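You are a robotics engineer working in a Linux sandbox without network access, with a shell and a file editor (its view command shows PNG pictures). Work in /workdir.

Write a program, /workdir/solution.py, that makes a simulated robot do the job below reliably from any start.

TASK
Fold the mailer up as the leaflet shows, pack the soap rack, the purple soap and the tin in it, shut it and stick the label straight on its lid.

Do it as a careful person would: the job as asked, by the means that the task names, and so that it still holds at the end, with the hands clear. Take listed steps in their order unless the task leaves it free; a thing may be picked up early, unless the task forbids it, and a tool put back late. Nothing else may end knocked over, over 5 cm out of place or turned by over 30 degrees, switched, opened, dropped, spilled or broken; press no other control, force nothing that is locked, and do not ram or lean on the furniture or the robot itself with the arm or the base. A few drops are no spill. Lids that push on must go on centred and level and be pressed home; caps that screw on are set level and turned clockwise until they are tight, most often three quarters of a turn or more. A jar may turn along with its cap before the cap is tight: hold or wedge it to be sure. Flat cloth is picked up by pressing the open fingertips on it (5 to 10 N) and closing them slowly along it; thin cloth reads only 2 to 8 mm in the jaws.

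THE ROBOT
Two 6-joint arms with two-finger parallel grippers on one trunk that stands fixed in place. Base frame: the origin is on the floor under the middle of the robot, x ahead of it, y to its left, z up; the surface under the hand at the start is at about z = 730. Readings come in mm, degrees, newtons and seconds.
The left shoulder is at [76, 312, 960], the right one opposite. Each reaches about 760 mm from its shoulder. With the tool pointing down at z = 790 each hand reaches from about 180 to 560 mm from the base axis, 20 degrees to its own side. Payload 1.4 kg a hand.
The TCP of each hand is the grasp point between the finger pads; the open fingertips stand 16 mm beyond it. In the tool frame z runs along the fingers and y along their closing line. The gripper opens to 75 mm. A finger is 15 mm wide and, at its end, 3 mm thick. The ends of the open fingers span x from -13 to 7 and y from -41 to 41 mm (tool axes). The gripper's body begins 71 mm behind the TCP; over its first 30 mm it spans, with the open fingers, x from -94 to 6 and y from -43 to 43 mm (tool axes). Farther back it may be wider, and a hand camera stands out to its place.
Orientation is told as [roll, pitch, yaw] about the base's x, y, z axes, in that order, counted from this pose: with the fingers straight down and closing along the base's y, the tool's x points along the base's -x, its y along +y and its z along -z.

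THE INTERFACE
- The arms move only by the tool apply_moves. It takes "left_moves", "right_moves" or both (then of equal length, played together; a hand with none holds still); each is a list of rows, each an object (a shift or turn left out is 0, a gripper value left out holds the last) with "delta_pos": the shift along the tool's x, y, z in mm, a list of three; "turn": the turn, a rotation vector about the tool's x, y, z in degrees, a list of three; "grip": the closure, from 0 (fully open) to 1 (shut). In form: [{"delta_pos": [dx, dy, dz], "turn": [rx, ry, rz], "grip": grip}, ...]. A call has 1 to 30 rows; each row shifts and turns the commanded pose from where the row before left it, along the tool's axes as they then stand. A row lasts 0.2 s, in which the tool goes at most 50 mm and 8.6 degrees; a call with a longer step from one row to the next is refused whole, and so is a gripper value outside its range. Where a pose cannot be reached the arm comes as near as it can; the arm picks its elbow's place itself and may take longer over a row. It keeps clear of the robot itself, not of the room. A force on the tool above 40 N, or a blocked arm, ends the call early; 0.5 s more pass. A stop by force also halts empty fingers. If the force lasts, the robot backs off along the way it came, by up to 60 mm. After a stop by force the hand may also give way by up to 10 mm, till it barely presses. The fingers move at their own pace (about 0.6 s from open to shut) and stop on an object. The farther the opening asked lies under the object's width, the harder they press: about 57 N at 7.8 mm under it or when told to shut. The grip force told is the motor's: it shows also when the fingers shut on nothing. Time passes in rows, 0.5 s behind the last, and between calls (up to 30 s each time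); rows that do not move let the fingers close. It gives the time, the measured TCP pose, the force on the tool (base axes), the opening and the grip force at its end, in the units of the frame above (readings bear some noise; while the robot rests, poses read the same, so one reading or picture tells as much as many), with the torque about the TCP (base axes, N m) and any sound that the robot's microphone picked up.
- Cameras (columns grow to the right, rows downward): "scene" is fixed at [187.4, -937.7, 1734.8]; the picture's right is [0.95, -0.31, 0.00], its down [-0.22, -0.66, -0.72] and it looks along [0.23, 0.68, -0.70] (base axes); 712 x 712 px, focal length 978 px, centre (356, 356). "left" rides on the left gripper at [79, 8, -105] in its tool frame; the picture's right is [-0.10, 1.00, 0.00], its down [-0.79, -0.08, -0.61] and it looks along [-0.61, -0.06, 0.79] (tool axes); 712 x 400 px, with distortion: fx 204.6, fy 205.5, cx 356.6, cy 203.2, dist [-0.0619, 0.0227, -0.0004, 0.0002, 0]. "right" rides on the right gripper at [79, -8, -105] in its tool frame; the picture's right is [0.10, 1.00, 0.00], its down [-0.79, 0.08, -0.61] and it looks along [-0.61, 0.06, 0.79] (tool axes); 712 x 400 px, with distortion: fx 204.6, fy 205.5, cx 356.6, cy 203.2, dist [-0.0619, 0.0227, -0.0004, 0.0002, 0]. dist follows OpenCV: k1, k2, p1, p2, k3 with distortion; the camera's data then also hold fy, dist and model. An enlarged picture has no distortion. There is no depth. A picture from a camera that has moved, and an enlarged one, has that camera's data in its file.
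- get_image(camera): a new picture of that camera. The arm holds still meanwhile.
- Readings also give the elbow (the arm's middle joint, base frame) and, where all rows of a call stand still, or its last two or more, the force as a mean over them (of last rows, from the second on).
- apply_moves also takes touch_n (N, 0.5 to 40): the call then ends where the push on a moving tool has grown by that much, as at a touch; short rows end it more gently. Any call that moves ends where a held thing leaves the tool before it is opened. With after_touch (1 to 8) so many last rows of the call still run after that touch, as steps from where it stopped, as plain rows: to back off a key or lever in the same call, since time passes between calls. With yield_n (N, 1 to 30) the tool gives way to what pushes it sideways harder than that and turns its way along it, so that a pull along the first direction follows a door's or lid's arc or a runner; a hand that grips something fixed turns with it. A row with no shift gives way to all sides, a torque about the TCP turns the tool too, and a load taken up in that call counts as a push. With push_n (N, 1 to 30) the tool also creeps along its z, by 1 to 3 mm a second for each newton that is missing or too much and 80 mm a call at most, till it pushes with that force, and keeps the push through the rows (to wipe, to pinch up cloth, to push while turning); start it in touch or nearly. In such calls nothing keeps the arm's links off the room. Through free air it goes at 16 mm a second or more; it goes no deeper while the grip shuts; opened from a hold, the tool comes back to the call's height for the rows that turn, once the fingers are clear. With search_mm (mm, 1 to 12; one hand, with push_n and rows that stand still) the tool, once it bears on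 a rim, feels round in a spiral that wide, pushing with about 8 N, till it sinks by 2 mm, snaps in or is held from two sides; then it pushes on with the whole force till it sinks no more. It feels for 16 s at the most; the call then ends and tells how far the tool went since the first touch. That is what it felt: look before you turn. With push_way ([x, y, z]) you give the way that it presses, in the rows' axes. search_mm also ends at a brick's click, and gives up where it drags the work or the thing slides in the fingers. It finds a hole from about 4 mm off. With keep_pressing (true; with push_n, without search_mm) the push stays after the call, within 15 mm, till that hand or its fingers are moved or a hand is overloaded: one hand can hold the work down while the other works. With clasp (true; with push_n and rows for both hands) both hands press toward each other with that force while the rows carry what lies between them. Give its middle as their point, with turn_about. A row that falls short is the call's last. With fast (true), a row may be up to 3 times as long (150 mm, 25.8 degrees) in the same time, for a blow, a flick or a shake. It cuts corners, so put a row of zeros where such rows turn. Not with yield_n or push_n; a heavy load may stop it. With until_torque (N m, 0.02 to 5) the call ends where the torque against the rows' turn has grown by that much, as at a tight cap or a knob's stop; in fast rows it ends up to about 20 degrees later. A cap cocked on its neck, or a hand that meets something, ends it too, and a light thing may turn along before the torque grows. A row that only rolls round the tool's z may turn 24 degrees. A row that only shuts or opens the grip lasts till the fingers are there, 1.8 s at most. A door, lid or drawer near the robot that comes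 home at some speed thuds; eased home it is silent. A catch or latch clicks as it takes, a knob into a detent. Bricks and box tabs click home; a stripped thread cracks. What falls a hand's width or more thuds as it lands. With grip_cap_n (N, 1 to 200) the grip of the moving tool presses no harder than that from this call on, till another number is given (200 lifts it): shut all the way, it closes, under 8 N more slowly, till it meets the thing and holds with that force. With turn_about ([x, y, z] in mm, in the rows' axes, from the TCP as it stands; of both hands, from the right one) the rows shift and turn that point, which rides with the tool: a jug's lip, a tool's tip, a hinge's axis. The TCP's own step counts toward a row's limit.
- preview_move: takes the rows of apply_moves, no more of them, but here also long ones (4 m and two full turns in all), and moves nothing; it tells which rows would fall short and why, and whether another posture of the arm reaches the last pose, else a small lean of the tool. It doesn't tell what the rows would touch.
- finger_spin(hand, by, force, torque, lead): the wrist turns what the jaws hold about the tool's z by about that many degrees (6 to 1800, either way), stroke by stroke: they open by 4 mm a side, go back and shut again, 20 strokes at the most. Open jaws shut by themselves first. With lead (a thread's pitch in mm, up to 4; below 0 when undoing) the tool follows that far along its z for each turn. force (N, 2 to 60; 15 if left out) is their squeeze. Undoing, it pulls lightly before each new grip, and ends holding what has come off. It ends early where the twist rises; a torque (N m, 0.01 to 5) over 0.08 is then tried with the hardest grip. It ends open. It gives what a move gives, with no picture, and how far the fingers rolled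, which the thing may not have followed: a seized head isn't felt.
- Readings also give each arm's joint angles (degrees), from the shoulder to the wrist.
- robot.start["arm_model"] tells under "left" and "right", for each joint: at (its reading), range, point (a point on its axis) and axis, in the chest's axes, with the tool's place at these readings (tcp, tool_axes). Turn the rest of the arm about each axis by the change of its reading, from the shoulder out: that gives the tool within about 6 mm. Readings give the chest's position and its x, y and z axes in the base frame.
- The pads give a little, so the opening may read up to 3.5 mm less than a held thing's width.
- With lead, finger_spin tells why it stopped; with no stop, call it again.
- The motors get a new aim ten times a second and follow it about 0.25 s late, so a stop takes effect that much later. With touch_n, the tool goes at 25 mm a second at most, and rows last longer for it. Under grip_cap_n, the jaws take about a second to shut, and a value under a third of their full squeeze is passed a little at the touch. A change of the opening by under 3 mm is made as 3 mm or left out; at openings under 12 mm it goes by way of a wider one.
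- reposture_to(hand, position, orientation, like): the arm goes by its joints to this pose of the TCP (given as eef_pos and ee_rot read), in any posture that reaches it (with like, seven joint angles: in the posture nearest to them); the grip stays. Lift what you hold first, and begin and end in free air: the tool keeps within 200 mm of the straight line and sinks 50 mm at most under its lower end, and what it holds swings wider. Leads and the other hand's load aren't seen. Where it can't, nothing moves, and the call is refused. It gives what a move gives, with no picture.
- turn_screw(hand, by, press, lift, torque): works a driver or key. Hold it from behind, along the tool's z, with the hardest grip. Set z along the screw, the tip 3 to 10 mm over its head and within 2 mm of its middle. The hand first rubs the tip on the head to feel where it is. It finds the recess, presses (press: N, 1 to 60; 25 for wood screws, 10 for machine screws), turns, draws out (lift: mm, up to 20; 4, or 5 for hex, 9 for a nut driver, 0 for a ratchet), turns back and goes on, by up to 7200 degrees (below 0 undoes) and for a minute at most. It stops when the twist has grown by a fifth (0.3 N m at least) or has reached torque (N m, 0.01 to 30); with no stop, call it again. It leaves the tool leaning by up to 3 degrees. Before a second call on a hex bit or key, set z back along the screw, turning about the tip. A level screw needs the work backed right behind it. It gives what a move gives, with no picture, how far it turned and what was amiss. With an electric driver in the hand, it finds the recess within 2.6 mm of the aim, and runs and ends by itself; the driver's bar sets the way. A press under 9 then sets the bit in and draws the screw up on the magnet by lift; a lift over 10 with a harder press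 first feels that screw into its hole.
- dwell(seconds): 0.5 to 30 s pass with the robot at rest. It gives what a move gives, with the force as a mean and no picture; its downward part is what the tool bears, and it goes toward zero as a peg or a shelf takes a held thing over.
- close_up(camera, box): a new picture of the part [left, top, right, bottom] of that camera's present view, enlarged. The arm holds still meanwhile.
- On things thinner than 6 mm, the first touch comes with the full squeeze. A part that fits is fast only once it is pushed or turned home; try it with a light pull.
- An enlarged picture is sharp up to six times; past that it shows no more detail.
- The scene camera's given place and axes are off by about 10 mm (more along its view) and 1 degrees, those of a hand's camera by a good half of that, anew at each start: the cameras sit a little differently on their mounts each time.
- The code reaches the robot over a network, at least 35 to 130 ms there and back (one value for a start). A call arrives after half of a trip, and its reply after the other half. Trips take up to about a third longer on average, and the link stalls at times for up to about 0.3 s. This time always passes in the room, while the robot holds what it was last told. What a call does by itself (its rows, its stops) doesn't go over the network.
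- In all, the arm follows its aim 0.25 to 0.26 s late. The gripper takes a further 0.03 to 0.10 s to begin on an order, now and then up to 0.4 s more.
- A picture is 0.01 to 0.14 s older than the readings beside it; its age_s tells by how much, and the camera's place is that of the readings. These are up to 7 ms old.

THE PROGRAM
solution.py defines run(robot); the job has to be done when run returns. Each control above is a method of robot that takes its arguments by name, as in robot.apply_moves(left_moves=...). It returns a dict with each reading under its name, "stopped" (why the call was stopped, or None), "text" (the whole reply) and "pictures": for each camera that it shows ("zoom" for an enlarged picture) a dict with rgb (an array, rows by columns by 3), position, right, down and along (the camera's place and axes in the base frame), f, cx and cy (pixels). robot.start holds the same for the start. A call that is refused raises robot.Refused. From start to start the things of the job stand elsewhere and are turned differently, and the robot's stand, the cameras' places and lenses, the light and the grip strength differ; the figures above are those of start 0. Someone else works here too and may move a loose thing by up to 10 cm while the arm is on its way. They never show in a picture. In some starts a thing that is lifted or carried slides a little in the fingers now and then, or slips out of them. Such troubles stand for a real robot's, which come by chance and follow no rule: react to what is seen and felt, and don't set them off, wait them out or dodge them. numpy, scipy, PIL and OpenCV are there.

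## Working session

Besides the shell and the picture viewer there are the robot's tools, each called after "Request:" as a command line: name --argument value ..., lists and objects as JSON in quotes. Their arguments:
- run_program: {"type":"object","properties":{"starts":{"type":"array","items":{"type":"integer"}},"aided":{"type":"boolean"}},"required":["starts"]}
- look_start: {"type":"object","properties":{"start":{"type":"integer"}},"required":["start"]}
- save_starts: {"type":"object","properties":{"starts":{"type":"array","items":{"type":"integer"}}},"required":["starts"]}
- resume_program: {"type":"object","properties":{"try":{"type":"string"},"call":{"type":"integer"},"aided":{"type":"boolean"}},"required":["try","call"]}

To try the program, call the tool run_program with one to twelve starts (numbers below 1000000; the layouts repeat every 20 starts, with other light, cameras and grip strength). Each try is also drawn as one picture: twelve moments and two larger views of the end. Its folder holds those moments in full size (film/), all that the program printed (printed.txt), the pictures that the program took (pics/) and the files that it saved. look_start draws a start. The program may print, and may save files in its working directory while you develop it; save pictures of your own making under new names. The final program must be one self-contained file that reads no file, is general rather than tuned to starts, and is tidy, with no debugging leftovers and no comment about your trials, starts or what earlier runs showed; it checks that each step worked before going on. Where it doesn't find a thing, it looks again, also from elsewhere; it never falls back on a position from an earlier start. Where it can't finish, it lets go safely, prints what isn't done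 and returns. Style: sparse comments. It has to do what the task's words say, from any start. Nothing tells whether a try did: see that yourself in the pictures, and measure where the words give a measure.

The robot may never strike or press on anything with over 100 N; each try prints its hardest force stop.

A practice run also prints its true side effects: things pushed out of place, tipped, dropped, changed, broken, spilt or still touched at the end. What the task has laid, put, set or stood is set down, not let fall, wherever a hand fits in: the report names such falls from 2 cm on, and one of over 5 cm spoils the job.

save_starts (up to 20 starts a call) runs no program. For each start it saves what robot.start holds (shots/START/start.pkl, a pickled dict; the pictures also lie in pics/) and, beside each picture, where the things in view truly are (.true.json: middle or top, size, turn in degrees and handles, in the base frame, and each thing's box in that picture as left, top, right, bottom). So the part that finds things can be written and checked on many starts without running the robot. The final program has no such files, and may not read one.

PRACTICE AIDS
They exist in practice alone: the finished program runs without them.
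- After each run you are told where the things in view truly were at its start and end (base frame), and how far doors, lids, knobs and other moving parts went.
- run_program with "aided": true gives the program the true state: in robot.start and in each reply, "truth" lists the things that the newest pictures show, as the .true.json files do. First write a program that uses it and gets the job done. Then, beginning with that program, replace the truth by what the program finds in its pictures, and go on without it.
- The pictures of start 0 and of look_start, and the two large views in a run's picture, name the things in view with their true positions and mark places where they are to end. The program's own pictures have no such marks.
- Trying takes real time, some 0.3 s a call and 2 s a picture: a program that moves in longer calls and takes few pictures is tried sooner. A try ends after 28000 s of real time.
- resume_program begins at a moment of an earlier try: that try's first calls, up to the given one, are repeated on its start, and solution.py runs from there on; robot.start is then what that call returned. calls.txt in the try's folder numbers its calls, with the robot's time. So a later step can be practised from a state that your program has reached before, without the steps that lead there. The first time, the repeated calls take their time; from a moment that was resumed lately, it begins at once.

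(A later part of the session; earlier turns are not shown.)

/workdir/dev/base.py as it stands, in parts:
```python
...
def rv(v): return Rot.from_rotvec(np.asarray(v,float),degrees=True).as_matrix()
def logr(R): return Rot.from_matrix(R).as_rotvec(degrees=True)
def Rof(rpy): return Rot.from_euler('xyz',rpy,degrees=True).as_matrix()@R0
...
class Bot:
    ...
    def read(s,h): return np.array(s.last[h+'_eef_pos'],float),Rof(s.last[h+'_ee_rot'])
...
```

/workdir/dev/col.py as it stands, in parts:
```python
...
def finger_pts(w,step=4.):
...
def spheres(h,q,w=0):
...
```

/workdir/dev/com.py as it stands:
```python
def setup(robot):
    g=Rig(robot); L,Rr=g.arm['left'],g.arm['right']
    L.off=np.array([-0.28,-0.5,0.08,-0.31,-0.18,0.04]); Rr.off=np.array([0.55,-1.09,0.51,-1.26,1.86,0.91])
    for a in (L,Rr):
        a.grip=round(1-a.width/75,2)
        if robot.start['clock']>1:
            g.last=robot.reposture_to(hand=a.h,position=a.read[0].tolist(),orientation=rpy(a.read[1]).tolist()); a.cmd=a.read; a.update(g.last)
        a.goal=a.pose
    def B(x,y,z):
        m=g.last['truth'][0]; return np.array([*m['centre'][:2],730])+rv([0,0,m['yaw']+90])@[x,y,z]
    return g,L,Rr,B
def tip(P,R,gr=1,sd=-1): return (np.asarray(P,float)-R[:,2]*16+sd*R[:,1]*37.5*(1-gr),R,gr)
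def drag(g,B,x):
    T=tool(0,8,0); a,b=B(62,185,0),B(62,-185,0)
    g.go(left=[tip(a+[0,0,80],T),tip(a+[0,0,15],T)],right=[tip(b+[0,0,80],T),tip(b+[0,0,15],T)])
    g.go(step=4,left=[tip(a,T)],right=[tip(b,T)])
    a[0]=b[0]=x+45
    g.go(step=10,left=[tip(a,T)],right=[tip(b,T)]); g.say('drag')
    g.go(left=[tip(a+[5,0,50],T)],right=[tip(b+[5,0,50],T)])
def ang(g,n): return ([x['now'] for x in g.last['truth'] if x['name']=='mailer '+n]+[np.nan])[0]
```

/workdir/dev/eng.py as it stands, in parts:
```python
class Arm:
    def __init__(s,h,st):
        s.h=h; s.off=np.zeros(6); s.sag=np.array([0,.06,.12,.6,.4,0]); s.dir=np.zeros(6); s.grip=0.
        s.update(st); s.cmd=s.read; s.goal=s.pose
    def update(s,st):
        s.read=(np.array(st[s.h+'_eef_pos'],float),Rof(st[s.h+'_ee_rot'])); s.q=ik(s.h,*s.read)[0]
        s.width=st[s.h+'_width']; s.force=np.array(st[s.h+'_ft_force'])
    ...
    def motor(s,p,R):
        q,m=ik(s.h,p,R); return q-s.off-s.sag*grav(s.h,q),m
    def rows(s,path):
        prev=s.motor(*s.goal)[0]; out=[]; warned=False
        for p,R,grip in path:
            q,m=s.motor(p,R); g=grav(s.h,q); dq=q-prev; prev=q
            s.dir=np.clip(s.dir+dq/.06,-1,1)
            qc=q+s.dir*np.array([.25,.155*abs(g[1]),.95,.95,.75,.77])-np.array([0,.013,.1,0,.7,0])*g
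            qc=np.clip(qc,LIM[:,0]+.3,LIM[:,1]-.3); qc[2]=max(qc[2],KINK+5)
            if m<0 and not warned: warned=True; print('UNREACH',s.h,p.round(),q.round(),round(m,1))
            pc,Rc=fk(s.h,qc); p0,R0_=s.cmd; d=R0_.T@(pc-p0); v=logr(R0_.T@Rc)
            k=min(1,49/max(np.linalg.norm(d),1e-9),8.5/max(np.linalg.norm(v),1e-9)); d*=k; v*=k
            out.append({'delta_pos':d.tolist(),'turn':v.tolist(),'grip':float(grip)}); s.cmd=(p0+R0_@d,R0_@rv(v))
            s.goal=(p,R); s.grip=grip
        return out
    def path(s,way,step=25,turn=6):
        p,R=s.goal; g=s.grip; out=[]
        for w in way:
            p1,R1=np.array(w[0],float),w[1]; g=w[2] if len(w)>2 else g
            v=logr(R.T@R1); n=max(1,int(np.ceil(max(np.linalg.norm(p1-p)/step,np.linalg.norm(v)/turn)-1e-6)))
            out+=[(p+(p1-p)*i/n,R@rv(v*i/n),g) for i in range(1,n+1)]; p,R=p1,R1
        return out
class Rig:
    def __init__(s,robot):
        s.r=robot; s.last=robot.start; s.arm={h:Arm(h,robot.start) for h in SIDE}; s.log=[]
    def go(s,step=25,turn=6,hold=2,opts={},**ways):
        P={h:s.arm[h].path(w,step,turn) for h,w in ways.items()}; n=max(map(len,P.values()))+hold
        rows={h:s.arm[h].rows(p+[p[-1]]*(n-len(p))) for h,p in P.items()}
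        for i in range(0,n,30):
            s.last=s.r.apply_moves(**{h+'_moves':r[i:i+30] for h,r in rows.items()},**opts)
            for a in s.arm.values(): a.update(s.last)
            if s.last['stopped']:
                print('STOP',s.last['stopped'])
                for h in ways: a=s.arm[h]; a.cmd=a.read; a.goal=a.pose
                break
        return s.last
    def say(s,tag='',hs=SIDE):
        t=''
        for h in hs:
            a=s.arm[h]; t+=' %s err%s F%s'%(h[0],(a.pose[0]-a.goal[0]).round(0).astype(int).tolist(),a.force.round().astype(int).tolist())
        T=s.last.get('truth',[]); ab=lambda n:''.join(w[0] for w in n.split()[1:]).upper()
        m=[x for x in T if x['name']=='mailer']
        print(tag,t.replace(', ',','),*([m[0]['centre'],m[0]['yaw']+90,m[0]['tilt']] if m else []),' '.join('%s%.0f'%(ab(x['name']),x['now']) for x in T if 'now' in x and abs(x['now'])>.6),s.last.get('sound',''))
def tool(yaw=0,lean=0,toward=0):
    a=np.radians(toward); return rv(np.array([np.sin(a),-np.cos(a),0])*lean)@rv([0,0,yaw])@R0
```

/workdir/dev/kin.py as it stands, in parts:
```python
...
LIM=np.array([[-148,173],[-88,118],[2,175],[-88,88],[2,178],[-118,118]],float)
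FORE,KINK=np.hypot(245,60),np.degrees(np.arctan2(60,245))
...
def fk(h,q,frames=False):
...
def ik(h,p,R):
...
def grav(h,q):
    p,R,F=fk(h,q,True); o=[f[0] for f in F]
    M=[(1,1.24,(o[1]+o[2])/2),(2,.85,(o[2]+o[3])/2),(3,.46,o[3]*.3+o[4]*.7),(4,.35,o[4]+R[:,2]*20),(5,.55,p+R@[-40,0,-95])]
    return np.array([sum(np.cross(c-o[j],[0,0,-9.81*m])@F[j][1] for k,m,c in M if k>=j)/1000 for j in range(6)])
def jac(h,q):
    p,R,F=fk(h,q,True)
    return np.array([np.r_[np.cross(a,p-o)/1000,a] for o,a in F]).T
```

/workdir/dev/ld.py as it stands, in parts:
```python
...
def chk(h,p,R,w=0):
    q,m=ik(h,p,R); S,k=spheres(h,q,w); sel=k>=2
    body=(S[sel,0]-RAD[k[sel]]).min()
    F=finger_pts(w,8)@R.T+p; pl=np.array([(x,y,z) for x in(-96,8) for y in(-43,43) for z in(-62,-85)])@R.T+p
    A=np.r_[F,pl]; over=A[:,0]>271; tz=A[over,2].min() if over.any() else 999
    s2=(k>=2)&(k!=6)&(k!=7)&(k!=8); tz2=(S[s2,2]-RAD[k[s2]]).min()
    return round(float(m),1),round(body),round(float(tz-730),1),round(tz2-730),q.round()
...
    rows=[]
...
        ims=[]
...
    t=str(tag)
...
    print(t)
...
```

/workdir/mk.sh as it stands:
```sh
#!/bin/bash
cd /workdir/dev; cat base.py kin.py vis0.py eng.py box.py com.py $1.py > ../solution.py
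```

Request:
resume_program --try "009_start1" --call 4 --aided true

```text
start 1: the program ran to its end; ended at 43 s after 16 calls; force stops 0; side effects: sp box is still touched; picture: runs/015_start1/film.png
truly, at the start (base frame, mm): mailer middle [452.0, -55.0, 731.0], turned -89.0 degrees; soap rack middle [564.0, 272.0, 750.0], turned -83.0 degrees; mailer inside top [456.0, -55.0, 733.0], turned -89.0 degrees; purple soap middle [397.0, 243.0, 750.0], turned -76.0 degrees; tin middle [480.0, 258.0, 750.0], turned -90.0 degrees; label middle [453.0, -390.0, 806.0], turned -90.0 degrees; mailer right front ear middle [375.0, -157.0, 731.0], turned to -0.0 degrees (shut 90.0, open 0.0); mailer front wall middle [372.0, -57.0, 731.0], turned to -0.0 degrees (shut 90.0, open 0.0); mailer right outer wall middle [454.0, -173.0, 731.0], turned to -0.0 degrees (shut 90.0, open 0.0); mailer right wall top middle [455.0, -211.0, 731.0], turned to -0.0 degrees (shut 90.0, open 0.0); mailer left front ear middle [371.0, 43.0, 731.0], turned to -0.0 degrees (shut 90.0, open 0.0); mailer right inner wall middle [456.0, -248.0, 731.0], turned to -0.0 degrees (shut 90.0, open 0.0); mailer right back ear middle [532.0, -154.0, 731.0], turned to 0.0 degrees (shut 90.0, open 0.0); mailer back wall middle [532.0, -54.0, 731.0], turned to -0.0 degrees (shut 90.0, open 0.0); mailer left outer wall middle [449.0, 63.0, 731.0], turned to -0.0 degrees (shut 90.0, open 0.0); mailer left wall top middle [449.0, 100.0, 731.0], turned to 0.0 degrees (shut 90.0, open 0.0)
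truly, at the end (base frame, mm): mailer middle [336.0, -58.0, 732.0], turned -93.0 degrees; soap rack middle [564.0, 272.0, 750.0], turned -83.0 degrees; mailer inside top [340.0, -59.0, 733.0], turned -93.0 degrees; purple soap middle [397.0, 243.0, 750.0], turned -76.0 degrees; tin middle [480.0, 258.0, 750.0], turned -90.0 degrees; label middle [453.0, -390.0, 806.0], turned -90.0 degrees; mailer left outer wall middle [343.0, 59.0, 732.0], turned to 0.4 degrees (shut 90.0, open 0.0); mailer left front ear middle [263.0, 46.0, 732.0], turned to 1.4 degrees (shut 90.0, open 0.0); mailer left wall top middle [345.0, 97.0, 732.0], turned to 0.0 degrees (shut 90.0, open 0.0); mailer left back ear middle [420.0, 37.0, 732.0], turned to 0.1 degrees (shut 90.0, open 0.0); mailer front wall middle [256.0, -54.0, 732.0], turned to 0.0 degrees (shut 90.0, open 0.0); mailer back wall middle [416.0, -63.0, 732.0], turned to 1.4 degrees (shut 90.0, open 0.0); mailer left inner wall middle [347.0, 134.0, 732.0], turned to 0.0 degrees (shut 90.0, open 0.0); mailer right back ear middle [408.0, -163.0, 732.0], turned to -0.0 degrees (shut 90.0, open 0.0); mailer right wall top middle [327.0, -214.0, 732.0], turned to 0.1 degrees (shut 90.0, open 0.0); mailer right inner wall middle [325.0, -251.0, 732.0], turned to 0.2 degrees (shut 90.0, open 0.0)
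truly, parts that move: mailer right front ear turns from 90 (shut) to 0 (open) degrees: -0 at the start, -0 to -0 on the way, -0 at the end; mailer front wall turns from 90 (shut) to 0 (open) degrees: -0 at the start, -0 to -0 on the way, 0 at the end; mailer right outer wall turns from 90 (shut) to 0 (open) degrees: -0 at the start, -0 to 0.1 on the way, 0.1 at the end; mailer right wall top turns from 90 (shut) to 0 (open) degrees: -0 at the start, -0 to 0.1 on the way, 0.1 at the end; mailer left front ear turns from 90 (shut) to 0 (open) degrees: -0 at the start, -0 to 1.4 on the way, 1.4 at the end; mailer right inner wall turns from 90 (shut) to 0 (open) degrees: -0 at the start, -0 to 0.2 on the way, 0.2 at the end; mailer right back ear turns from 90 (shut) to 0 (open) degrees: 0 at the start, 0 to 0 on the way, -0 at the end; mailer back wall turns from 90 (shut) to 0 (open) degrees: -0 at the start, -0 to 11.8 on the way, 1.4 at the end
down  l err[1,-2,12] F[-3,4,12] r err[2,0,1] F[-1,0,3] [339.0, -56.0, 731.0] -1.0 0  
shut  r err[2,0,1] F[5,2,5] [339.0, -56.0, 731.0] -1.0 0  
61.8 7.9
5  r err[1,-2,0] F[8,2,-3] [338.0, -56.0, 731.0] -2.0 0 RLW2 L2 BW3 
10  r err[0,-3,-1] F[8,3,-2] [338.0, -56.0, 731.0] -2.0 0 RLW3 L3 BW6 
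20  r err[0,-5,-2] F[7,1,-4] [337.0, -57.0, 733.0] -2.0 1 RLW5 LOW1 LFE1 L7 BW12 
STOP stopped in row 7 (right hand): the held thing left the tool; the commanded pose is now the measured one
30  r err[0,0,0] F[1,1,0] [336.0, -58.0, 731.0] -3.0 0 LFE1 BW1 
45  r err[-1,-1,-1] F[4,2,-3] [336.0, -58.0, 732.0] -3.0 0 LFE1 BW1 
60  r err[-1,-1,0] F[2,0,4] [336.0, -58.0, 731.0] -3.0 0 LFE1 BW1 
rel  l err[3,-5,13] F[0,1,0] r err[-2,-1,-2] F[3,3,-3] [336.0, -58.0, 732.0] -3.0 0 LFE1 BW1
```

```bash
cd /workdir
cat > dev/box.py <<'E'
def _panels():
    sym=lambda h:[*h,*[(x,-y) for x,y in h[::-1]]]
    P={'base':(None,None,None,sym([(-45.5,83.2),(45.5,83.2)])),
       'FW':('base',(-45.5,0),(0,1),sym([(-114.3,80),(-45.5,80)])),
       'BW':('base',(45.5,0),(0,-1),sym([(45.5,80),(114.5,80)])),
       'L':('BW',(114.5,0),(0,-1),sym([(114.5,72),(202.5,72)])),
       'TF':('L',(202.5,0),(0,-1),sym([(202.5,67.3),(244,67.3),(252,65.6),(259,61),(264,54),(265.7,45.3)]))}
    ear=[(49.3,80),(49.3,116.5),(53.5,120.8),(97,120.8),(112,95),(112.6,80)]
    for n,s in (('L',1),('R',-1)):
        for k,par,y,poly in (('FE','FW',80,[(-x,y) for x,y in ear]),('BE','BW',80,ear),
            ('OW','base',83.2,[(-47,83.2),(-47,152.3),(47,152.3),(47,83.2)]),
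            ('WT',n+'OW',152.3,[(-42.8,152.3),(-42.8,159),(42.8,159),(42.8,152.3)]),
            ('IW',n+'WT',159,[(-42.8,159),(-40,225),(-10,225),(-8,228.5),(8,228.5),(10,225),(40,225),(42.8,159)]),
            ('LW','L',72,[(117.7,72),(119,84),(122.3,93),(127,102),(138.6,116.5),(154.5,131.3),(175,131.3),(195.5,72)])):
            P[n+k]=(par,(0,s*y),(s,0),[(a,s*b) for a,b in poly])
    return P
PANELS=_panels()
def frames(ang,R=np.eye(3),p=np.zeros(3)):
    F={}
    for n,(par,o,ax,_) in PANELS.items():
        if par is None: F[n]=(R,p+R[:,2]*1.4); continue
        Rp,pp=F[par]; M=rv(np.array([*ax,0.])*ang.get(n,0)); o=np.array([*o,0.])
        F[n]=(Rp@M,pp+Rp@(o-M@o))
    return F
def at(F,n,x,y,z=0): return F[n][1]+F[n][0]@np.array([x,y,z],float)
E
cat >> dev/ld.py <<'E'
exec(open('/workdir/dev/box.py').read())
def hand_pts(h,p,R,w):
    q,m=ik(h,p,R); S,k=spheres(h,q,w); sel=(k>=1)&(k!=6)&(k!=7)&(k!=8)
    pl=np.array([(x,y,z) for x in np.linspace(-96,8,11) for y in np.linspace(-43,43,9) for z in(-62,-85)])
    A=np.r_[finger_pts(w,4),pl]@R.T+p
    return np.r_[A,S[sel]],np.r_[np.zeros(len(A)),RAD[k[sel]]]
def pdist(P,poly):
    poly=np.array(poly,float); a=poly; b=np.roll(poly,-1,0); d=b-a
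    t=np.clip(((P[:,None,:2]-a)*d).sum(2)/(d*d).sum(1),0,1); e=np.linalg.norm(P[:,None,:2]-a-t[...,None]*d,axis=2).min(1)
    x,y=P[:,0:1],P[:,1:2]; ins=((((a[:,1]>y)!=(b[:,1]>y))&(x<a[:,0]+(y-a[:,1])*d[:,0]/np.where(d[:,1]==0,1e-9,d[:,1]))).sum(1)%2)==1
    return ins,e
def clear(h,p,R,w,F,lim=12):
    P,r=hand_pts(h,p,R,w); out={}
    for n,(Rn,pn) in F.items():
        Q=(P-pn)@Rn; ins,e=pdist(Q,PANELS[n][3]); dz=np.abs(Q[:,2])-1.4
        d=np.where(ins,dz,np.hypot(e,np.maximum(dz,0)))-r; m=d.min()
        if ins.any():
            near=ins&(np.abs(Q[:,2])<6)
            if near.any() and Q[near,2].min()<-1.4 and Q[near,2].max()>1.4: m=min(m,-e[near&(np.abs(Q[:,2])<3)].max(initial=1.4))
        if m<lim: out[n]=round(float(m))
    return out
def draw(name,scenes,size=330,span=520,ctr=(390,-55,810)):
    rows=[]
    for F,hands in scenes:
        ims=[]
        for U in (np.array([[0,-1,0],[-1,0,0]]),np.array([[0,-1,0],[0,0,-1]]),np.array([[1,0,0],[0,0,-1]])):
            im=np.full((size,size,3),255,'u1'); pr=lambda X:(((np.array(X,float)-ctr)@U.T)*size/span+size/2).round().astype(int)
            if U[1,2]: y=int(pr([0,0,730])[1]); cv2.line(im,(0,y),(size,y),(150,150,150))
            for (h,p,R,w) in hands:
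                P,r=hand_pts(h,p,R,w); c=(255,150,150) if h=='left' else (150,150,255)
                for u,rr in zip(pr(P),r): cv2.circle(im,tuple(map(int,u)),int(rr*size/span),c,1)
            for n in F: cv2.polylines(im,[pr([at(F,n,x,y) for x,y in PANELS[n][3]])],True,(0,70,120),1)
            cv2.rectangle(im,(0,0),(size-1,size-1),(0,0,0)); ims.append(im)
        rows.append(np.hstack(ims))
    cv2.imwrite('/workdir/v/'+name+'.png',np.vstack(rows))
def rep(tag,F,*hands,lim=8):
    t=str(tag)
    for h,p,R,w in hands:
        c=chk(h,p,R,w); t+=' | %s m%.0f x%d z%.0f,%d %s'%(h[0],c[0],c[1],c[2],c[3],' '.join('%s%d'%kv for kv in clear(h,p,R,w,F,lim).items()))
    if len(hands)==2:
        hs=sorted(hands,key=lambda x:x[0]); t+=' | gap %.0f'%gap(ik(*hs[0][:3])[0],ik(*hs[1][:3])[0],hs[0][3],hs[1][3])[0]
    print(t)
def H(h,P,R,w=0): return (h,np.asarray(P,float)-R[:,2]*16,R,w)
E
sed -i 's/cat base.py kin.py vis0.py eng.py com.py/cat base.py kin.py vis0.py eng.py box.py com.py/' mk.sh
cat > dev/t.py <<'E'
exec(open('/workdir/dev/ld.py').read())
O=np.array([360,-55,730.]); S=[]
TL=tool(0,48,-90)
F=frames({},rv([-12,0,0]),O+[0,0,47])
a=H('right',at(F,'RLW',157,-104,-1.4),tool(90),60); b=H('left',O+[160,105,8],TL); rep('lift',F,a,b); S.append((F,[a,b]))
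TR=tool(90,25,0)
for th in (20,45,70,90):
    F=frames({'BW':th,'L':12,'LLW':15},p=O); a=H('right',O+[0,0,3],TR); b=H('left',at(F,'LLW',160,105,-5),TL); rep(th,F,a,b)
S.append((F,[a,b]))
TR=tool(90,33,0)
for th in (90,110,125):
  for TL in (tool(0,48,-90),tool(0,48,-130),tool(-40,48,-130),tool(-90,40,-130)):
    F=frames({'BW':th},p=O); a=H('right',O+[-25,0,3],TR); b=H('left',at(F,'BW',105,40,-5),TL); rep(th,F,a,b)
S.append((F,[a,b])); draw('d',S)
E
python3 dev/t.py
```

```text
lift | r m22 x461 z69,155 RLW-1 | l m36 x418 z7,56 LLW-15 | gap 151
20 | r m59 x226 z2,78 base0 | l m42 x405 z51,100 LLW-23 | gap 106
45 | r m59 x226 z2,78 base0 | l m42 x374 z89,138 LLW-22 | gap 80
70 | r m59 x226 z2,78 base0 | l m42 x330 z110,159 LLW-22 | gap 66
90 | r m59 x226 z2,78 base0 | l m43 x290 z113,162 LLW-20 | gap 35
90 | r m51 x178 z2,70 base-1 | l m45 x308 z60,109 BW-11 L-16 LLW-26 | gap 26
90 | r m51 x178 z2,70 base-1 | l m-8 x378 z43,87 BW-7 L1 | gap 77
90 | r m51 x178 z2,70 base-1 | l m-11 x388 z60,108 BW-11 L1 | gap 75
90 | r m51 x178 z2,70 base-1 | l m12 x407 z57,105 BW1 L0 TF2 LLW-1 | gap 83
110 | r m51 x178 z2,70 base-1 | l m46 x288 z58,107 BW-10 L-1 LLW2 | gap 15
110 | r m51 x178 z2,70 base-1 | l m9 x364 z41,86 BW-1 L3 | gap 63
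110 | r m51 x178 z2,70 base-1 | l m7 x378 z58,107 BW-1 L3 | gap 63
110 | r m51 x178 z2,70 base-1 | l m20 x386 z55,104 BW0 L6 | gap 63
125 | r m51 x178 z2,70 base-1 TF-1 | l m46 x273 z52,101 BW-10 L1 LLW6 | gap 13
125 | r m51 x178 z2,70 base-1 TF-1 | l m16 x350 z35,80 BW0 L3 | gap 48
125 | r m51 x178 z2,70 base-1 TF-1 | l m15 x363 z52,101 BW-1 L4 | gap 48
125 | r m51 x178 z2,70 base-1 TF-1 | l m25 x372 z49,98 BW0 L7 | gap 48
```

View /workdir/v/d.png

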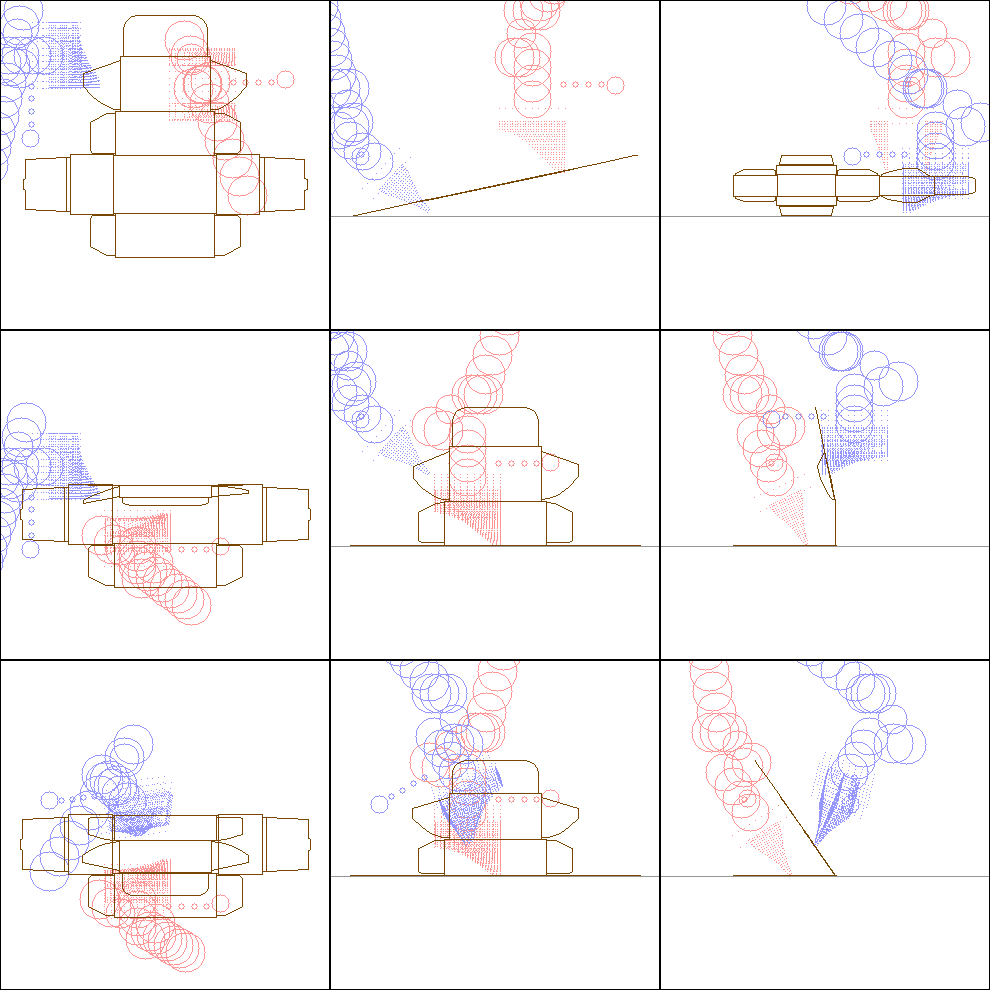

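```bash
cd /workdir && cat > dev/t.py <<'E'
exec(open('/workdir/dev/ld.py').read())
O=np.array([339,-54,730.]); S=[]
for TL,P in ((tool(0,45,-90),[25,-10,3]),(tool(0,45,-70),[25,-10,3]),(tool(-90,40,-90),[5,0,3])):
  for th in (0,20,40,55):
    F=frames({'BW':th,'L':min(th,33)*.5},p=O); M=F['L'][0]
    a=('right',at(F,'L',157,-104,14),M@tool(-90),60); b=H('left',O+P,TL,0 if P[0]>10 else 65); rep(th,F,a,b)
E
python3 dev/t.py
```

```text
0 | r m15 x440 z-0,85 RLW-3 | l m52 x262 z2,55 base-1 BW7 | gap 53
20 | r m14 x324 z29,115 RLW-3 | l m52 x262 z2,55 base-1 BW2 L1 LBE6 LLW2 | gap 59
40 | r m16 x216 z54,114 RLW-3 | l m52 x262 z2,55 base-1 BW-34 L-42 LBE3 LLW-5 | gap 54
55 | r m-3 x164 z67,104 RLW-3 | l m52 x262 z2,55 base-1 BW-34 L-39 TF-18 LBE-4 LLW-8 | gap 63
0 | r m15 x440 z-0,85 RLW-3 | l m58 x232 z0,59 base-1 | gap 63
20 | r m14 x324 z29,115 RLW-3 | l m58 x232 z0,59 base-1 | gap 46
40 | r m16 x216 z54,114 RLW-3 | l m58 x232 z0,59 base-1 BW6 L2 LBE6 LLW-1 | gap 47
55 | r m-3 x164 z67,104 RLW-3 | l m58 x232 z0,59 base-1 BW-21 L-41 LBE1 LLW-10 | gap 46
0 | r m15 x440 z-0,85 RLW-3 | l m60 x274 z-1,38 base-18 BW4 | gap 74
20 | r m14 x324 z29,115 RLW-3 | l m60 x274 z-1,38 base-18 BW4 | gap 24
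40 | r m16 x216 z54,114 RLW-3 | l m60 x274 z-1,38 base-18 BW4 | gap -1
55 | r m-3 x164 z67,104 RLW-3 | l m60 x274 z-1,38 base-18 BW4 | gap -12
```

```bash
cd /workdir && cat > dev/e12.py <<'E'
def run(robot):
    g,L,Rr,B=setup(robot)
    TL=tool(-90,40,-90); P=B(15,25,0); TR=tool(-90)
    O=B(0,0,0); Ry=rv([0,0,g.last['truth'][0]['yaw']+90])
    W=B(157,-104,0)
    g.go(left=[tip(P+[0,40,70],TL),tip(P+[0,0,20],TL)],right=[(W+[0,0,80],tool(-45),0),(W+[0,0,40],TR,0)])
    g.go(step=4,left=[tip(P+[0,0,-18],TL)]); g.say('pin')
    for cap,top in ((10,25),(15,40),(20,52)):
        O=B(0,0,0); Ry=rv([0,0,g.last['truth'][0]['yaw']+90]); b0=ang(g,'back wall')
        def pose(a,dz=14,gr=1):
            F=frames({'BW':a,'L':min(a-b0,33)*.55},Ry,O); return (at(F,'L',157,-104,dz),F['L'][0]@TR,gr)
        g.go(step=4,right=[pose(b0,30,0),pose(b0,12.5 if b0<2 else 6,0)])
        g.go(hold=7,opts=dict(grip_cap_n=cap),right=[pose(b0,12.5 if b0<2 else 6)]); print(Rr.width,g.last['right_gripper_force'])
        for a in np.linspace(b0,top,4)[1:]:
            g.go(step=5,turn=2.5,hold=1,right=[pose(x,13.5 if b0<2 else 6) for x in np.linspace(a-(top-b0)/3,a,4)[1:]]); g.say(round(a),['right'])
            if g.last['stopped']: break
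        p,R=Rr.goal
        g.go(hold=4,right=[(p,R,0)]); g.go(right=[(p-R[:,2]*30,R,0)]); g.say('rel',[])
    robot.get_image(camera='scene')
E
./mk.sh e12
```

```text
(no output)
```

Request:
resume_program --try "009_start1" --call 4 --aided true

```text
start 1: the program ran to its end; ended at 68 s after 23 calls; force stops 0; side effects: none; picture: runs/016_start1/film.png
truly, at the start (base frame, mm): mailer middle [452.0, -55.0, 731.0], turned -89.0 degrees; soap rack middle [564.0, 272.0, 750.0], turned -83.0 degrees; mailer inside top [456.0, -55.0, 733.0], turned -89.0 degrees; purple soap middle [397.0, 243.0, 750.0], turned -76.0 degrees; tin middle [480.0, 258.0, 750.0], turned -90.0 degrees; label middle [453.0, -390.0, 806.0], turned -90.0 degrees; mailer right front ear middle [375.0, -157.0, 731.0], turned to -0.0 degrees (shut 90.0, open 0.0); mailer front wall middle [372.0, -57.0, 731.0], turned to -0.0 degrees (shut 90.0, open 0.0); mailer right outer wall middle [454.0, -173.0, 731.0], turned to -0.0 degrees (shut 90.0, open 0.0); mailer right wall top middle [455.0, -211.0, 731.0], turned to -0.0 degrees (shut 90.0, open 0.0); mailer left front ear middle [371.0, 43.0, 731.0], turned to -0.0 degrees (shut 90.0, open 0.0); mailer right inner wall middle [456.0, -248.0, 731.0], turned to -0.0 degrees (shut 90.0, open 0.0); mailer right back ear middle [532.0, -154.0, 731.0], turned to 0.0 degrees (shut 90.0, open 0.0); mailer back wall middle [532.0, -54.0, 731.0], turned to -0.0 degrees (shut 90.0, open 0.0); mailer left outer wall middle [449.0, 63.0, 731.0], turned to -0.0 degrees (shut 90.0, open 0.0); mailer left wall top middle [449.0, 100.0, 731.0], turned to 0.0 degrees (shut 90.0, open 0.0)
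truly, at the end (base frame, mm): mailer middle [336.0, -45.0, 732.0], turned -94.0 degrees; soap rack middle [564.0, 272.0, 750.0], turned -84.0 degrees; mailer inside top [340.0, -45.0, 733.0], turned -94.0 degrees; purple soap middle [396.0, 245.0, 750.0], turned -77.0 degrees; tin middle [480.0, 259.0, 750.0], turned -91.0 degrees; label middle [453.0, -390.0, 806.0], turned -90.0 degrees; mailer back wall middle [416.0, -50.0, 732.0], turned to -0.1 degrees (shut 90.0, open 0.0); mailer left back ear middle [420.0, 50.0, 732.0], turned to 0.0 degrees (shut 90.0, open 0.0); mailer right back ear middle [408.0, -150.0, 732.0], turned to 0.0 degrees (shut 90.0, open 0.0); mailer left outer wall middle [343.0, 73.0, 732.0], turned to -0.0 degrees (shut 90.0, open 0.0); mailer front wall middle [256.0, -40.0, 732.0], turned to 0.1 degrees (shut 90.0, open 0.0); mailer right outer wall middle [328.0, -163.0, 732.0], turned to -0.0 degrees (shut 90.0, open 0.0); mailer right wall top middle [326.0, -201.0, 732.0], turned to -0.0 degrees (shut 90.0, open 0.0); mailer lid middle [494.0, -55.0, 732.0], turned to 0.1 degrees (shut 90.0, open 0.0); mailer right inner wall middle [324.0, -238.0, 732.0], turned to 0.0 degrees (shut 90.0, open 0.0); mailer right lid wing middle [486.0, -152.0, 732.0], turned to 1.0 degrees (shut 90.0, open 0.0)
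truly, parts that move: mailer right front ear turns from 90 (shut) to 0 (open) degrees: -0 at the start, -0 to -0 on the way, -0 at the end; mailer front wall turns from 90 (shut) to 0 (open) degrees: -0 at the start, -0 to 0.1 on the way, 0.1 at the end; mailer right outer wall turns from 90 (shut) to 0 (open) degrees: -0 at the start, -0 to -0 on the way, -0 at the end; mailer right wall top turns from 90 (shut) to 0 (open) degrees: -0 at the start, -0 to -0 on the way, -0 at the end; mailer left front ear turns from 90 (shut) to 0 (open) degrees: -0 at the start, -0 to -0 on the way, 0 at the end; mailer right inner wall turns from 90 (shut) to 0 (open) degrees: -0 at the start, -0 to -0 on the way, 0 at the end; mailer right back ear turns from 90 (shut) to 0 (open) degrees: 0 at the start, 0 to 0 on the way, 0 at the end; mailer back wall turns from 90 (shut) to 0 (open) degrees: -0 at the start, -0.1 to 6.7 on the way, -0.1 at the end
pin  l err[11,-14,24] F[-6,7,13] r err[2,3,0] F[7,0,-2] [346.0, -69.0, 731.0] -1.0 0  
63.2 11.4
8  r err[-1,-1,-1] F[7,1,-3] [347.0, -71.0, 731.0] -2.0 0 RLW1 BW7 L5 
STOP stopped in row 7 (right hand): the held thing left the tool; the commanded pose is now the measured one
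17  r err[0,0,0] F[0,1,0] [347.0, -71.0, 731.0] -2.0 0 RLW1 L-1 
rel  [347.0, -71.0, 731.0] -2.0 0 RLW1 L-1 
62.3 11.6
STOP stopped in row 8 (right hand): the held thing left the tool; the commanded pose is now the measured one
14  r err[0,0,0] F[1,0,1] [344.0, -68.0, 732.0] -3.0 0 RLW1 
rel  [344.0, -68.0, 732.0] -3.0 0 RLW1 
STOP stopped in row 1 (right hand): the held thing left the tool; the commanded pose is now the measured one
44.4 0.5
17  r err[-1,0,-2] F[5,0,-3] [336.0, -45.0, 732.0] -4.0 0 RLW1 
35  r err[-2,-1,-2] F[1,-1,4] [336.0, -45.0, 732.0] -4.0 0 RLW1 
UNREACH right [ 428. -177.  830.] [ 22.  40. 160. -88. 112.  98.] -0.2
52  r err[-6,-3,-8] F[2,0,3] [336.0, -45.0, 732.0] -4.0 0 RLW1 
UNREACH right [ 428. -177.  830.] [ 22.  40. 160. -88. 112.  98.] -0.2
UNREACH right [ 414. -176.  835.] [ 24.  38. 164. -89. 114.  99.] -1.5
rel  [336.0, -45.0, 732.0] -4.0 0 RLW1
```

```bash
cd /workdir && cat dev/e4.py | head -30; python3 - <<'E'
import pickle
d=pickle.load(open('/workdir/runs/007_start1/e4.pkl','rb')); print(type(d),len(d)); x=d[0]; print(type(x), [ (k if not hasattr(k,'keys') else list(k.keys())) for k in x] if not isinstance(x,dict) else x.keys())
E
```

```text
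def run(robot):
    g=Rig(robot); L,Rr=g.arm['left'],g.arm['right']; LOG=[]
    L.off=np.array([-0.28,-0.5,0.08,-0.31,-0.18,0.04]); Rr.off=np.array([0.55,-1.09,0.51,-1.26,1.86,0.91])
    for a in (L,Rr): a.goal=a.pose
    def B(x,y,z):
        m=g.last['truth'][0]; return np.array([*m['centre'][:2],730])+rv([0,0,m['yaw']+90])@[x,y,z]
    def tip(P,R,gr=1,sd=-1): return (P-R[:,2]*16+sd*R[:,1]*37.5*(1-gr),R,gr)
    def shot(tag):
        r=robot.get_image(camera='right'); r.update(state=g.last,tag=tag,cmd=Rr.cmd,goal=Rr.goal,pose=Rr.pose); LOG.append(r)
    g.go(left=[([260,330,960],tool())])
    for gr in (0,1):
        g.go(right=[tip(B(-100,-140,120),tool(0),gr)],hold=5); LOG.append(robot.close_up(camera='right',box=[266,150,446,250])); shot(('air',gr))
    for yaw,lean,tw,gr in ((0,0,0,1),(0,25,0,1),(0,20,180,1),(0,30,90,1),(60,0,0,1),(60,25,-30,1),(60,50,-30,1),(60,50,-30,0),(60,25,-30,0)):
        TR=tool(yaw,lean,tw); P=np.array([345.,-215,730])
        g.go(right=[tip(P+[0,0,30],TR,gr)])
        for z in (10,0,-10):
            g.go(step=4,right=[tip(P+[0,0,z],TR,gr)]); shot((yaw,lean,tw,gr,z))
        g.go(right=[tip(P+[0,0,30],TR,gr)])
    pickle.dump(LOG,open('e4.pkl','wb'))
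    TL=tool(-20,15,-60)
    g.go(right=[([300,-200,850],tool(30),1)])
    P=B(25,40,0); g.go(left=[tip(B(0,150,120),TL),tip(P+[0,0,25],TL)])
    g.go(step=5,left=[tip(P+[0,0,-6],TL)]); g.say('pin',['left'])
    g.go(step=8,left=[tip(P+[-115,0,-6],TL)]); g.say('drag',['left'])
    TR=tool(60,40,20)
    g.go(right=[tip(B(-130,-45,80),TR),tip(B(-130,-45,-5),TR)]); g.say('below',['right'])
    for x,z in ((-105,-8),(-100,10),(-90,30)):
        g.go(step=5,right=[tip(B(x,-45,z),TR)]); g.say((x,z),['right'])
    robot.get_image(camera='scene')
    TR=tool(60,15,20)
<class 'list'> 31
<class 'dict'> dict_keys(['stopped', 'text', '3.90 times; it has an f, cx and cy of its own', 'truth', 'pictures'])
```

```bash
cd /workdir && cat > dev/t.py <<'E'
exec(open('/workdir/dev/ld.py').read())
d=pickle.load(open('/workdir/runs/007_start1/e4.pkl','rb')); X=[];Y=[]
for r in d:
    if 'state' not in r: continue
    s=r['state']; p=np.array(s['right_eef_pos']); R=Rof(s['right_ee_rot']); q=ik('right',p,R)[0]; qc=ik('right',*r['cmd'])[0]
    tau=-jac('right',q).T@np.r_[s['right_ft_force'],s['right_torque']]
    X.append(np.radians(qc-q)); Y.append(np.r_[tau,grav('right',q)])
X=np.array(X);Y=np.array(Y)
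for j in range(6):
    A=np.c_[X[:,j],np.ones(len(X)),Y[:,6+j]]; c,*_=np.linalg.lstsq(A,Y[:,j],rcond=None); print(j,np.round(c,2).tolist(),'rms %.3f'%np.std(Y[:,j]-A@c),'range',np.round([Y[:,j].min(),Y[:,j].max()],2).tolist())
E
python3 dev/t.py
```

```text
0 [48.35, -0.1, 0.0] rms 0.220 range [-1.2, 0.43]
1 [74.4, 0.2, -0.12] rms 0.475 range [-0.58, 5.52]
2 [70.92, 0.4, -0.29] rms 0.490 range [-2.26, 1.27]
3 [13.67, -0.23, 0.96] rms 0.354 range [-1.97, 0.35]
4 [6.38, -0.01, 1.95] rms 0.149 range [-1.12, 0.52]
5 [9.33, 0.01, 6.81] rms 0.039 range [-0.15, 0.25]
```

```bash
cd /workdir && python3 - <<'E'
s=open('dev/eng.py').read()
a=s.index("    def rows(s,path):"); b=s.index("class Rig:")
s=s[:a]+'''    def rows(s,path):
        prev=s.aim; out=[]; warned=False
        for p,R,grip,F in path:
            q,m=s.motor(p,R); g=grav(s.h,q); J=jac(s.h,q)
            q=q+np.degrees((J[:3].T@F+J[3:].T@np.cross(R[:,2]*.016,F))/STIFF)+s.bias
            s.dir=np.clip(s.dir+(q-prev)/.06,-1,1); prev=q
            qc=q+s.dir*np.array([.25,.155*abs(g[1]),.95,.95,.75,.77])-np.array([0,.013,.1,0,.7,0])*g
            qc=np.clip(qc,LIM[:,0]+.3,LIM[:,1]-.3); qc[2]=max(qc[2],KINK+5)
            if m<0 and not warned: warned=True; print('UNREACH',s.h,p.round(),q.round(),round(m,1))
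            pc,Rc=fk(s.h,qc); p0,R0_=s.cmd; d=R0_.T@(pc-p0); v=logr(R0_.T@Rc)
            k=min(1,49/max(np.linalg.norm(d),1e-9),8.5/max(np.linalg.norm(v),1e-9)); d*=k; v*=k
            out.append({'delta_pos':d.tolist(),'turn':v.tolist(),'grip':float(grip)}); s.cmd=(p0+R0_@d,R0_@rv(v))
            s.goal=(p,R); s.grip=grip; s.push=F
        s.aim=prev
        return out
    def path(s,way,step=25,turn=6):
        p,R=s.goal; g=s.grip; F=s.push; out=[]
        for w in way:
            p1,R1=np.array(w[0],float),w[1]; g=w[2] if len(w)>2 else g; F1=np.array(w[3],float) if len(w)>3 else np.zeros(3)
            v=logr(R.T@R1); n=max(1,int(np.ceil(max(np.linalg.norm(p1-p)/step,np.linalg.norm(v)/turn,np.linalg.norm(F1-F)/4)-1e-6)))
            out+=[(p+(p1-p)*i/n,R@rv(v*i/n),g,F+(F1-F)*i/n) for i in range(1,n+1)]; p,R,F=p1,R1,F1
        return out
    def sync(s):
        s.cmd=s.read; s.goal=s.pose; s.aim=s.q.copy(); s.bias=np.zeros(6); s.push=np.zeros(3); s.dir=np.zeros(6)
'''+s[b:]
s=s.replace("s.update(st); s.cmd=s.read; s.goal=s.pose","s.update(st); s.sync()")
s=s.replace("for h in ways: a=s.arm[h]; a.cmd=a.read; a.goal=a.pose","for h in ways: s.arm[h].sync()")
s=s.replace("            if s.last['stopped']:\n","            s.log.append({h:(a.cmd,a.read,a.force,s.last[h+'_torque']) for h,a in s.arm.items()})\n            if s.last['stopped']:\n")
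s="STIFF=np.array([80,80,80,10,10,10.])\n"+s
open('dev/eng.py','w').write(s)
s=open('dev/com.py').read()
s=s.replace("a.cmd=a.read; a.update(g.last)\n        a.goal=a.pose","a.update(g.last)\n        a.sync()")
s=s.replace("def tip(P,R,gr=1,sd=-1): return (np.asarray(P,float)-R[:,2]*16+sd*R[:,1]*37.5*(1-gr),R,gr)","def tip(P,R,F=(0,0,0),gr=1): return (np.asarray(P,float)-R[:,2]*16,R,gr,F)")
open('dev/com.py','w').write(s)
E
cat > dev/e13.py <<'E'
def run(robot):
    g,L,Rr,B=setup(robot)
    g.go(left=[([260,330,960],tool())])
    P=np.array([340.,-215,731])
    for TR in (tool(0),tool(0,35,90),tool(90,30,0)):
        g.go(right=[tip(P+[0,0,30],TR)]); g.go(step=4,right=[tip(P,TR)])
        for F in ((0,0,-6),(0,0,-14),(3,0,-14),(-3,0,-14),(0,3,-14),(0,-3,-14),(0,0,-2)):
            g.go(right=[tip(P,TR,F)]); g.say(F,['right'])
        g.go(right=[tip(P+[0,0,30],TR)])
    pickle.dump(g.log,open('log.pkl','wb'))
E
./mk.sh e13
```

```text
(no output)
```

Request:
run_program --starts '[1]' --aided true

```text
start 1: the program ran to its end; ended at 53 s after 31 calls; force stops 0; side effects: none; picture: runs/017_start1/film.png
truly, at the start (base frame, mm): mailer middle [452.0, -55.0, 731.0], turned -89.0 degrees; soap rack middle [564.0, 272.0, 750.0], turned -83.0 degrees; mailer inside top [456.0, -55.0, 733.0], turned -89.0 degrees; purple soap middle [397.0, 243.0, 750.0], turned -76.0 degrees; tin middle [480.0, 258.0, 750.0], turned -90.0 degrees; label middle [453.0, -390.0, 806.0], turned -90.0 degrees; mailer right front ear middle [375.0, -157.0, 731.0], turned to -0.0 degrees (shut 90.0, open 0.0); mailer front wall middle [372.0, -57.0, 731.0], turned to -0.0 degrees (shut 90.0, open 0.0); mailer right outer wall middle [454.0, -173.0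, 731.0], turned to -0.0 degrees (shut 90.0, open 0.0); mailer right wall top middle [455.0, -211.0, 731.0], turned to -0.0 degrees (shut 90.0, open 0.0); mailer left front ear middle [371.0, 43.0, 731.0], turned to -0.0 degrees (shut 90.0, open 0.0); mailer right inner wall middle [456.0, -248.0, 731.0], turned to -0.0 degrees (shut 90.0, open 0.0); mailer right back ear middle [532.0, -154.0, 731.0], turned to 0.0 degrees (shut 90.0, open 0.0); mailer back wall middle [532.0, -54.0, 731.0], turned to -0.0 degrees (shut 90.0, open 0.0); mailer left outer wall middle [449.0, 63.0, 731.0], turned to -0.0 degrees (shut 90.0, open 0.0); mailer left wall top middle [449.0, 100.0, 731.0], turned to 0.0 degrees (shut 90.0, open 0.0)
truly, at the end (base frame, mm): mailer middle [452.0, -55.0, 731.0], turned -89.0 degrees; soap rack middle [564.0, 272.0, 750.0], turned -83.0 degrees; mailer inside top [456.0, -55.0, 733.0], turned -89.0 degrees; purple soap middle [397.0, 243.0, 750.0], turned -76.0 degrees; tin middle [480.0, 258.0, 750.0], turned -90.0 degrees; label middle [453.0, -390.0, 806.0], turned -90.0 degrees; mailer right front ear middle [375.0, -157.0, 731.0], turned to -0.0 degrees (shut 90.0, open 0.0); mailer right wall top middle [455.0, -211.0, 731.0], turned to -0.0 degrees (shut 90.0, open 0.0); mailer right inner wall middle [456.0, -248.0, 731.0], turned to -0.0 degrees (shut 90.0, open 0.0); mailer right outer wall middle [454.0, -173.0, 731.0], turned to -0.0 degrees (shut 90.0, open 0.0); mailer front wall middle [372.0, -57.0, 731.0], turned to -0.0 degrees (shut 90.0, open 0.0); mailer right back ear middle [532.0, -154.0, 731.0], turned to 0.0 degrees (shut 90.0, open 0.0); label feeder middle [490.0, -390.0, 767.0], turned -90.0 degrees; mailer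 back wall middle [532.0, -54.0, 731.0], turned to -0.0 degrees (shut 90.0, open 0.0); mailer left front ear middle [371.0, 43.0, 731.0], turned to -0.0 degrees (shut 90.0, open 0.0); mailer right lid wing middle [611.0, -149.0, 731.0], turned to 0.0 degrees (shut 90.0, open 0.0)
truly, parts that move: mailer right front ear turns from 90 (shut) to 0 (open) degrees: -0 at the start, -0 to -0 on the way, -0 at the end; mailer front wall turns from 90 (shut) to 0 (open) degrees: -0 at the start, -0 to -0 on the way, -0 at the end; mailer right outer wall turns from 90 (shut) to 0 (open) degrees: -0 at the start, -0 to -0 on the way, -0 at the end; mailer right wall top turns from 90 (shut) to 0 (open) degrees: -0 at the start, -0 to -0 on the way, -0 at the end; mailer left front ear turns from 90 (shut) to 0 (open) degrees: -0 at the start, -0 to -0 on the way, -0 at the end; mailer right inner wall turns from 90 (shut) to 0 (open) degrees: -0 at the start, -0 to -0 on the way, -0 at the end; mailer right back ear turns from 90 (shut) to 0 (open) degrees: 0 at the start, 0 to 0 on the way, 0 at the end; mailer back wall turns from 90 (shut) to 0 (open) degrees: -0 at the start, -0 to -0 on the way, -0 at the end
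(0, 0, -6)  r err[1,-1,-2] F[0,2,9] [452.0, -55.0, 731.0] 1.0 0  
(0, 0, -14)  r err[1,-1,-3] F[1,2,17] [452.0, -55.0, 731.0] 1.0 0  
(3, 0, -14)  r err[3,-1,-2] F[-6,2,7] [452.0, -55.0, 731.0] 1.0 0  
(-3, 0, -14)  r err[-3,0,-3] F[5,1,16] [452.0, -55.0, 731.0] 1.0 0  
(0, 3, -14)  r err[1,3,-2] F[-2,-3,7] [452.0, -55.0, 731.0] 1.0 0  
(0, -3, -14)  r err[1,-2,-3] F[1,4,15] [452.0, -55.0, 731.0] 1.0 0  
(0, 0, -2)  r err[2,2,0] F[-1,-1,-3] [452.0, -55.0, 731.0] 1.0 0  
(0, 0, -6)  r err[-3,-1,-3] F[1,1,9] [452.0, -55.0, 731.0] 1.0 0  
(0, 0, -14)  r err[-4,-2,-4] F[-2,1,16] [452.0, -55.0, 731.0] 1.0 0  
(3, 0, -14)  r err[-2,-2,-3] F[-6,2,9] [452.0, -55.0, 731.0] 1.0 0  
(-3, 0, -14)  r err[-6,-1,-4] F[4,1,15] [452.0, -55.0, 731.0] 1.0 0  
(0, 3, -14)  r err[-3,0,-3] F[-3,-2,9] [452.0, -55.0, 731.0] 1.0 0  
(0, -3, -14)  r err[-2,-3,-4] F[-5,5,8] [452.0, -55.0, 731.0] 1.0 0  
(0, 0, -2)  r err[1,-1,0] F[-1,0,-2] [452.0, -55.0, 731.0] 1.0 0  
(0, 0, -6)  r err[-5,-2,0] F[-1,-1,13] [452.0, -55.0, 731.0] 1.0 0  
(0, 0, -14)  r err[-6,-3,-1] F[-1,-1,20] [452.0, -55.0, 731.0] 1.0 0  
(3, 0, -14)  r err[-3,-3,0] F[-9,-1,17] [452.0, -55.0, 731.0] 1.0 0  
(-3, 0, -14)  r err[-9,-4,-2] F[0,-1,22] [452.0, -55.0, 731.0] 1.0 0  
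(0, 3, -14)  r err[-4,-1,0] F[-6,-3,15] [452.0, -55.0, 731.0] 1.0 0  
(0, -3, -14)  r err[-8,-6,-2] F[-2,5,20] [452.0, -55.0, 731.0] 1.0 0  
(0, 0, -2)  r err[-3,-3,2] F[-6,-2,4] [452.0, -55.0, 731.0] 1.0 0
```

```bash
cd /workdir
cat >> dev/com.py <<'E'
def pose(g):
    m=g.last['truth'][0]; return rv([0,0,m['yaw']+90]),np.array([*m['centre'][:2],730.])
def up(z): return np.array([0,0,z],float)
E
cat > dev/t.py <<'E'
exec(open('/workdir/dev/ld.py').read())
O=np.array([372,-55,730.]); S=[]
TL=tool(0,48,-90)
ax=np.array([.48,.877,0]); piv=O+[-40,225,0]; M=rv(-ax*15)
F=frames({},M,piv+M@(O-piv))
a=('right',at(F,'L',157,-104,13),M@tool(90),60); 
for TL in (tool(0,48,-90),tool(0,50,-80),tool(0,54,-80)):
    b=H('left',O+[160,100,6],TL); rep('lift',F,a,b)
TL=tool(0,50,-80)
for TR in (tool(90,40,0),tool(80,40,10)):
  for th,x,y in ((20,160,100),(45,160,100),(70,150,90),(90,130,70),(110,105,60),(125,105,60)):
    F=frames({'BW':th},p=O); a=H('right',O+[-15,0,3],TR); b=H('left',at(F,'BW',x,y,-9),TL); rep(th,F,a,b)
E
python3 dev/t.py
```

```text
lift | r m38 x429 z77,161 RLW-3 | l m24 x430 z5,54 LLW-6 | gap 140
lift | r m38 x429 z77,161 RLW-3 | l m43 x413 z4,56 LLW-5 | gap 143
lift | r m38 x429 z77,161 RLW-3 | l m40 x412 z4,50 LLW0 | gap 149
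20 | r m50 x178 z2,62 base-1 | l m43 x409 z30,83 LLW-23 | gap 131
45 | r m50 x178 z2,62 base-1 | l m44 x386 z74,126 LLW-24 | gap 115
70 | r m50 x178 z2,62 base-1 | l m45 x343 z94,147 LLW-24 | gap 75
90 | r m50 x178 z2,62 base-1 | l m47 x308 z84,136 L-1 LLW-23 | gap 39
110 | r m50 x178 z2,62 base-1 | l m48 x287 z58,111 BW0 L1 LBE3 LLW1 | gap 31
125 | r m50 x178 z2,62 base-1 TF6 | l m48 x272 z53,106 BW0 L3 LBE6 LLW4 | gap 30
20 | r m44 x179 z0,72 base-1 | l m43 x409 z30,83 LLW-23 | gap 138
45 | r m44 x179 z0,72 base-1 | l m44 x386 z74,126 LLW-24 | gap 132
70 | r m44 x179 z0,72 base-1 | l m45 x343 z94,147 LLW-24 | gap 94
90 | r m44 x179 z0,72 base-1 | l m47 x308 z84,136 L-1 LLW-23 | gap 64
110 | r m44 x179 z0,72 base-1 | l m48 x287 z58,111 BW0 L1 LBE3 LLW1 | gap 49
125 | r m44 x179 z0,72 base-1 L-35 TF-12 LLW2 | l m48 x272 z53,106 BW0 L3 LBE6 LLW4 | gap 35
```

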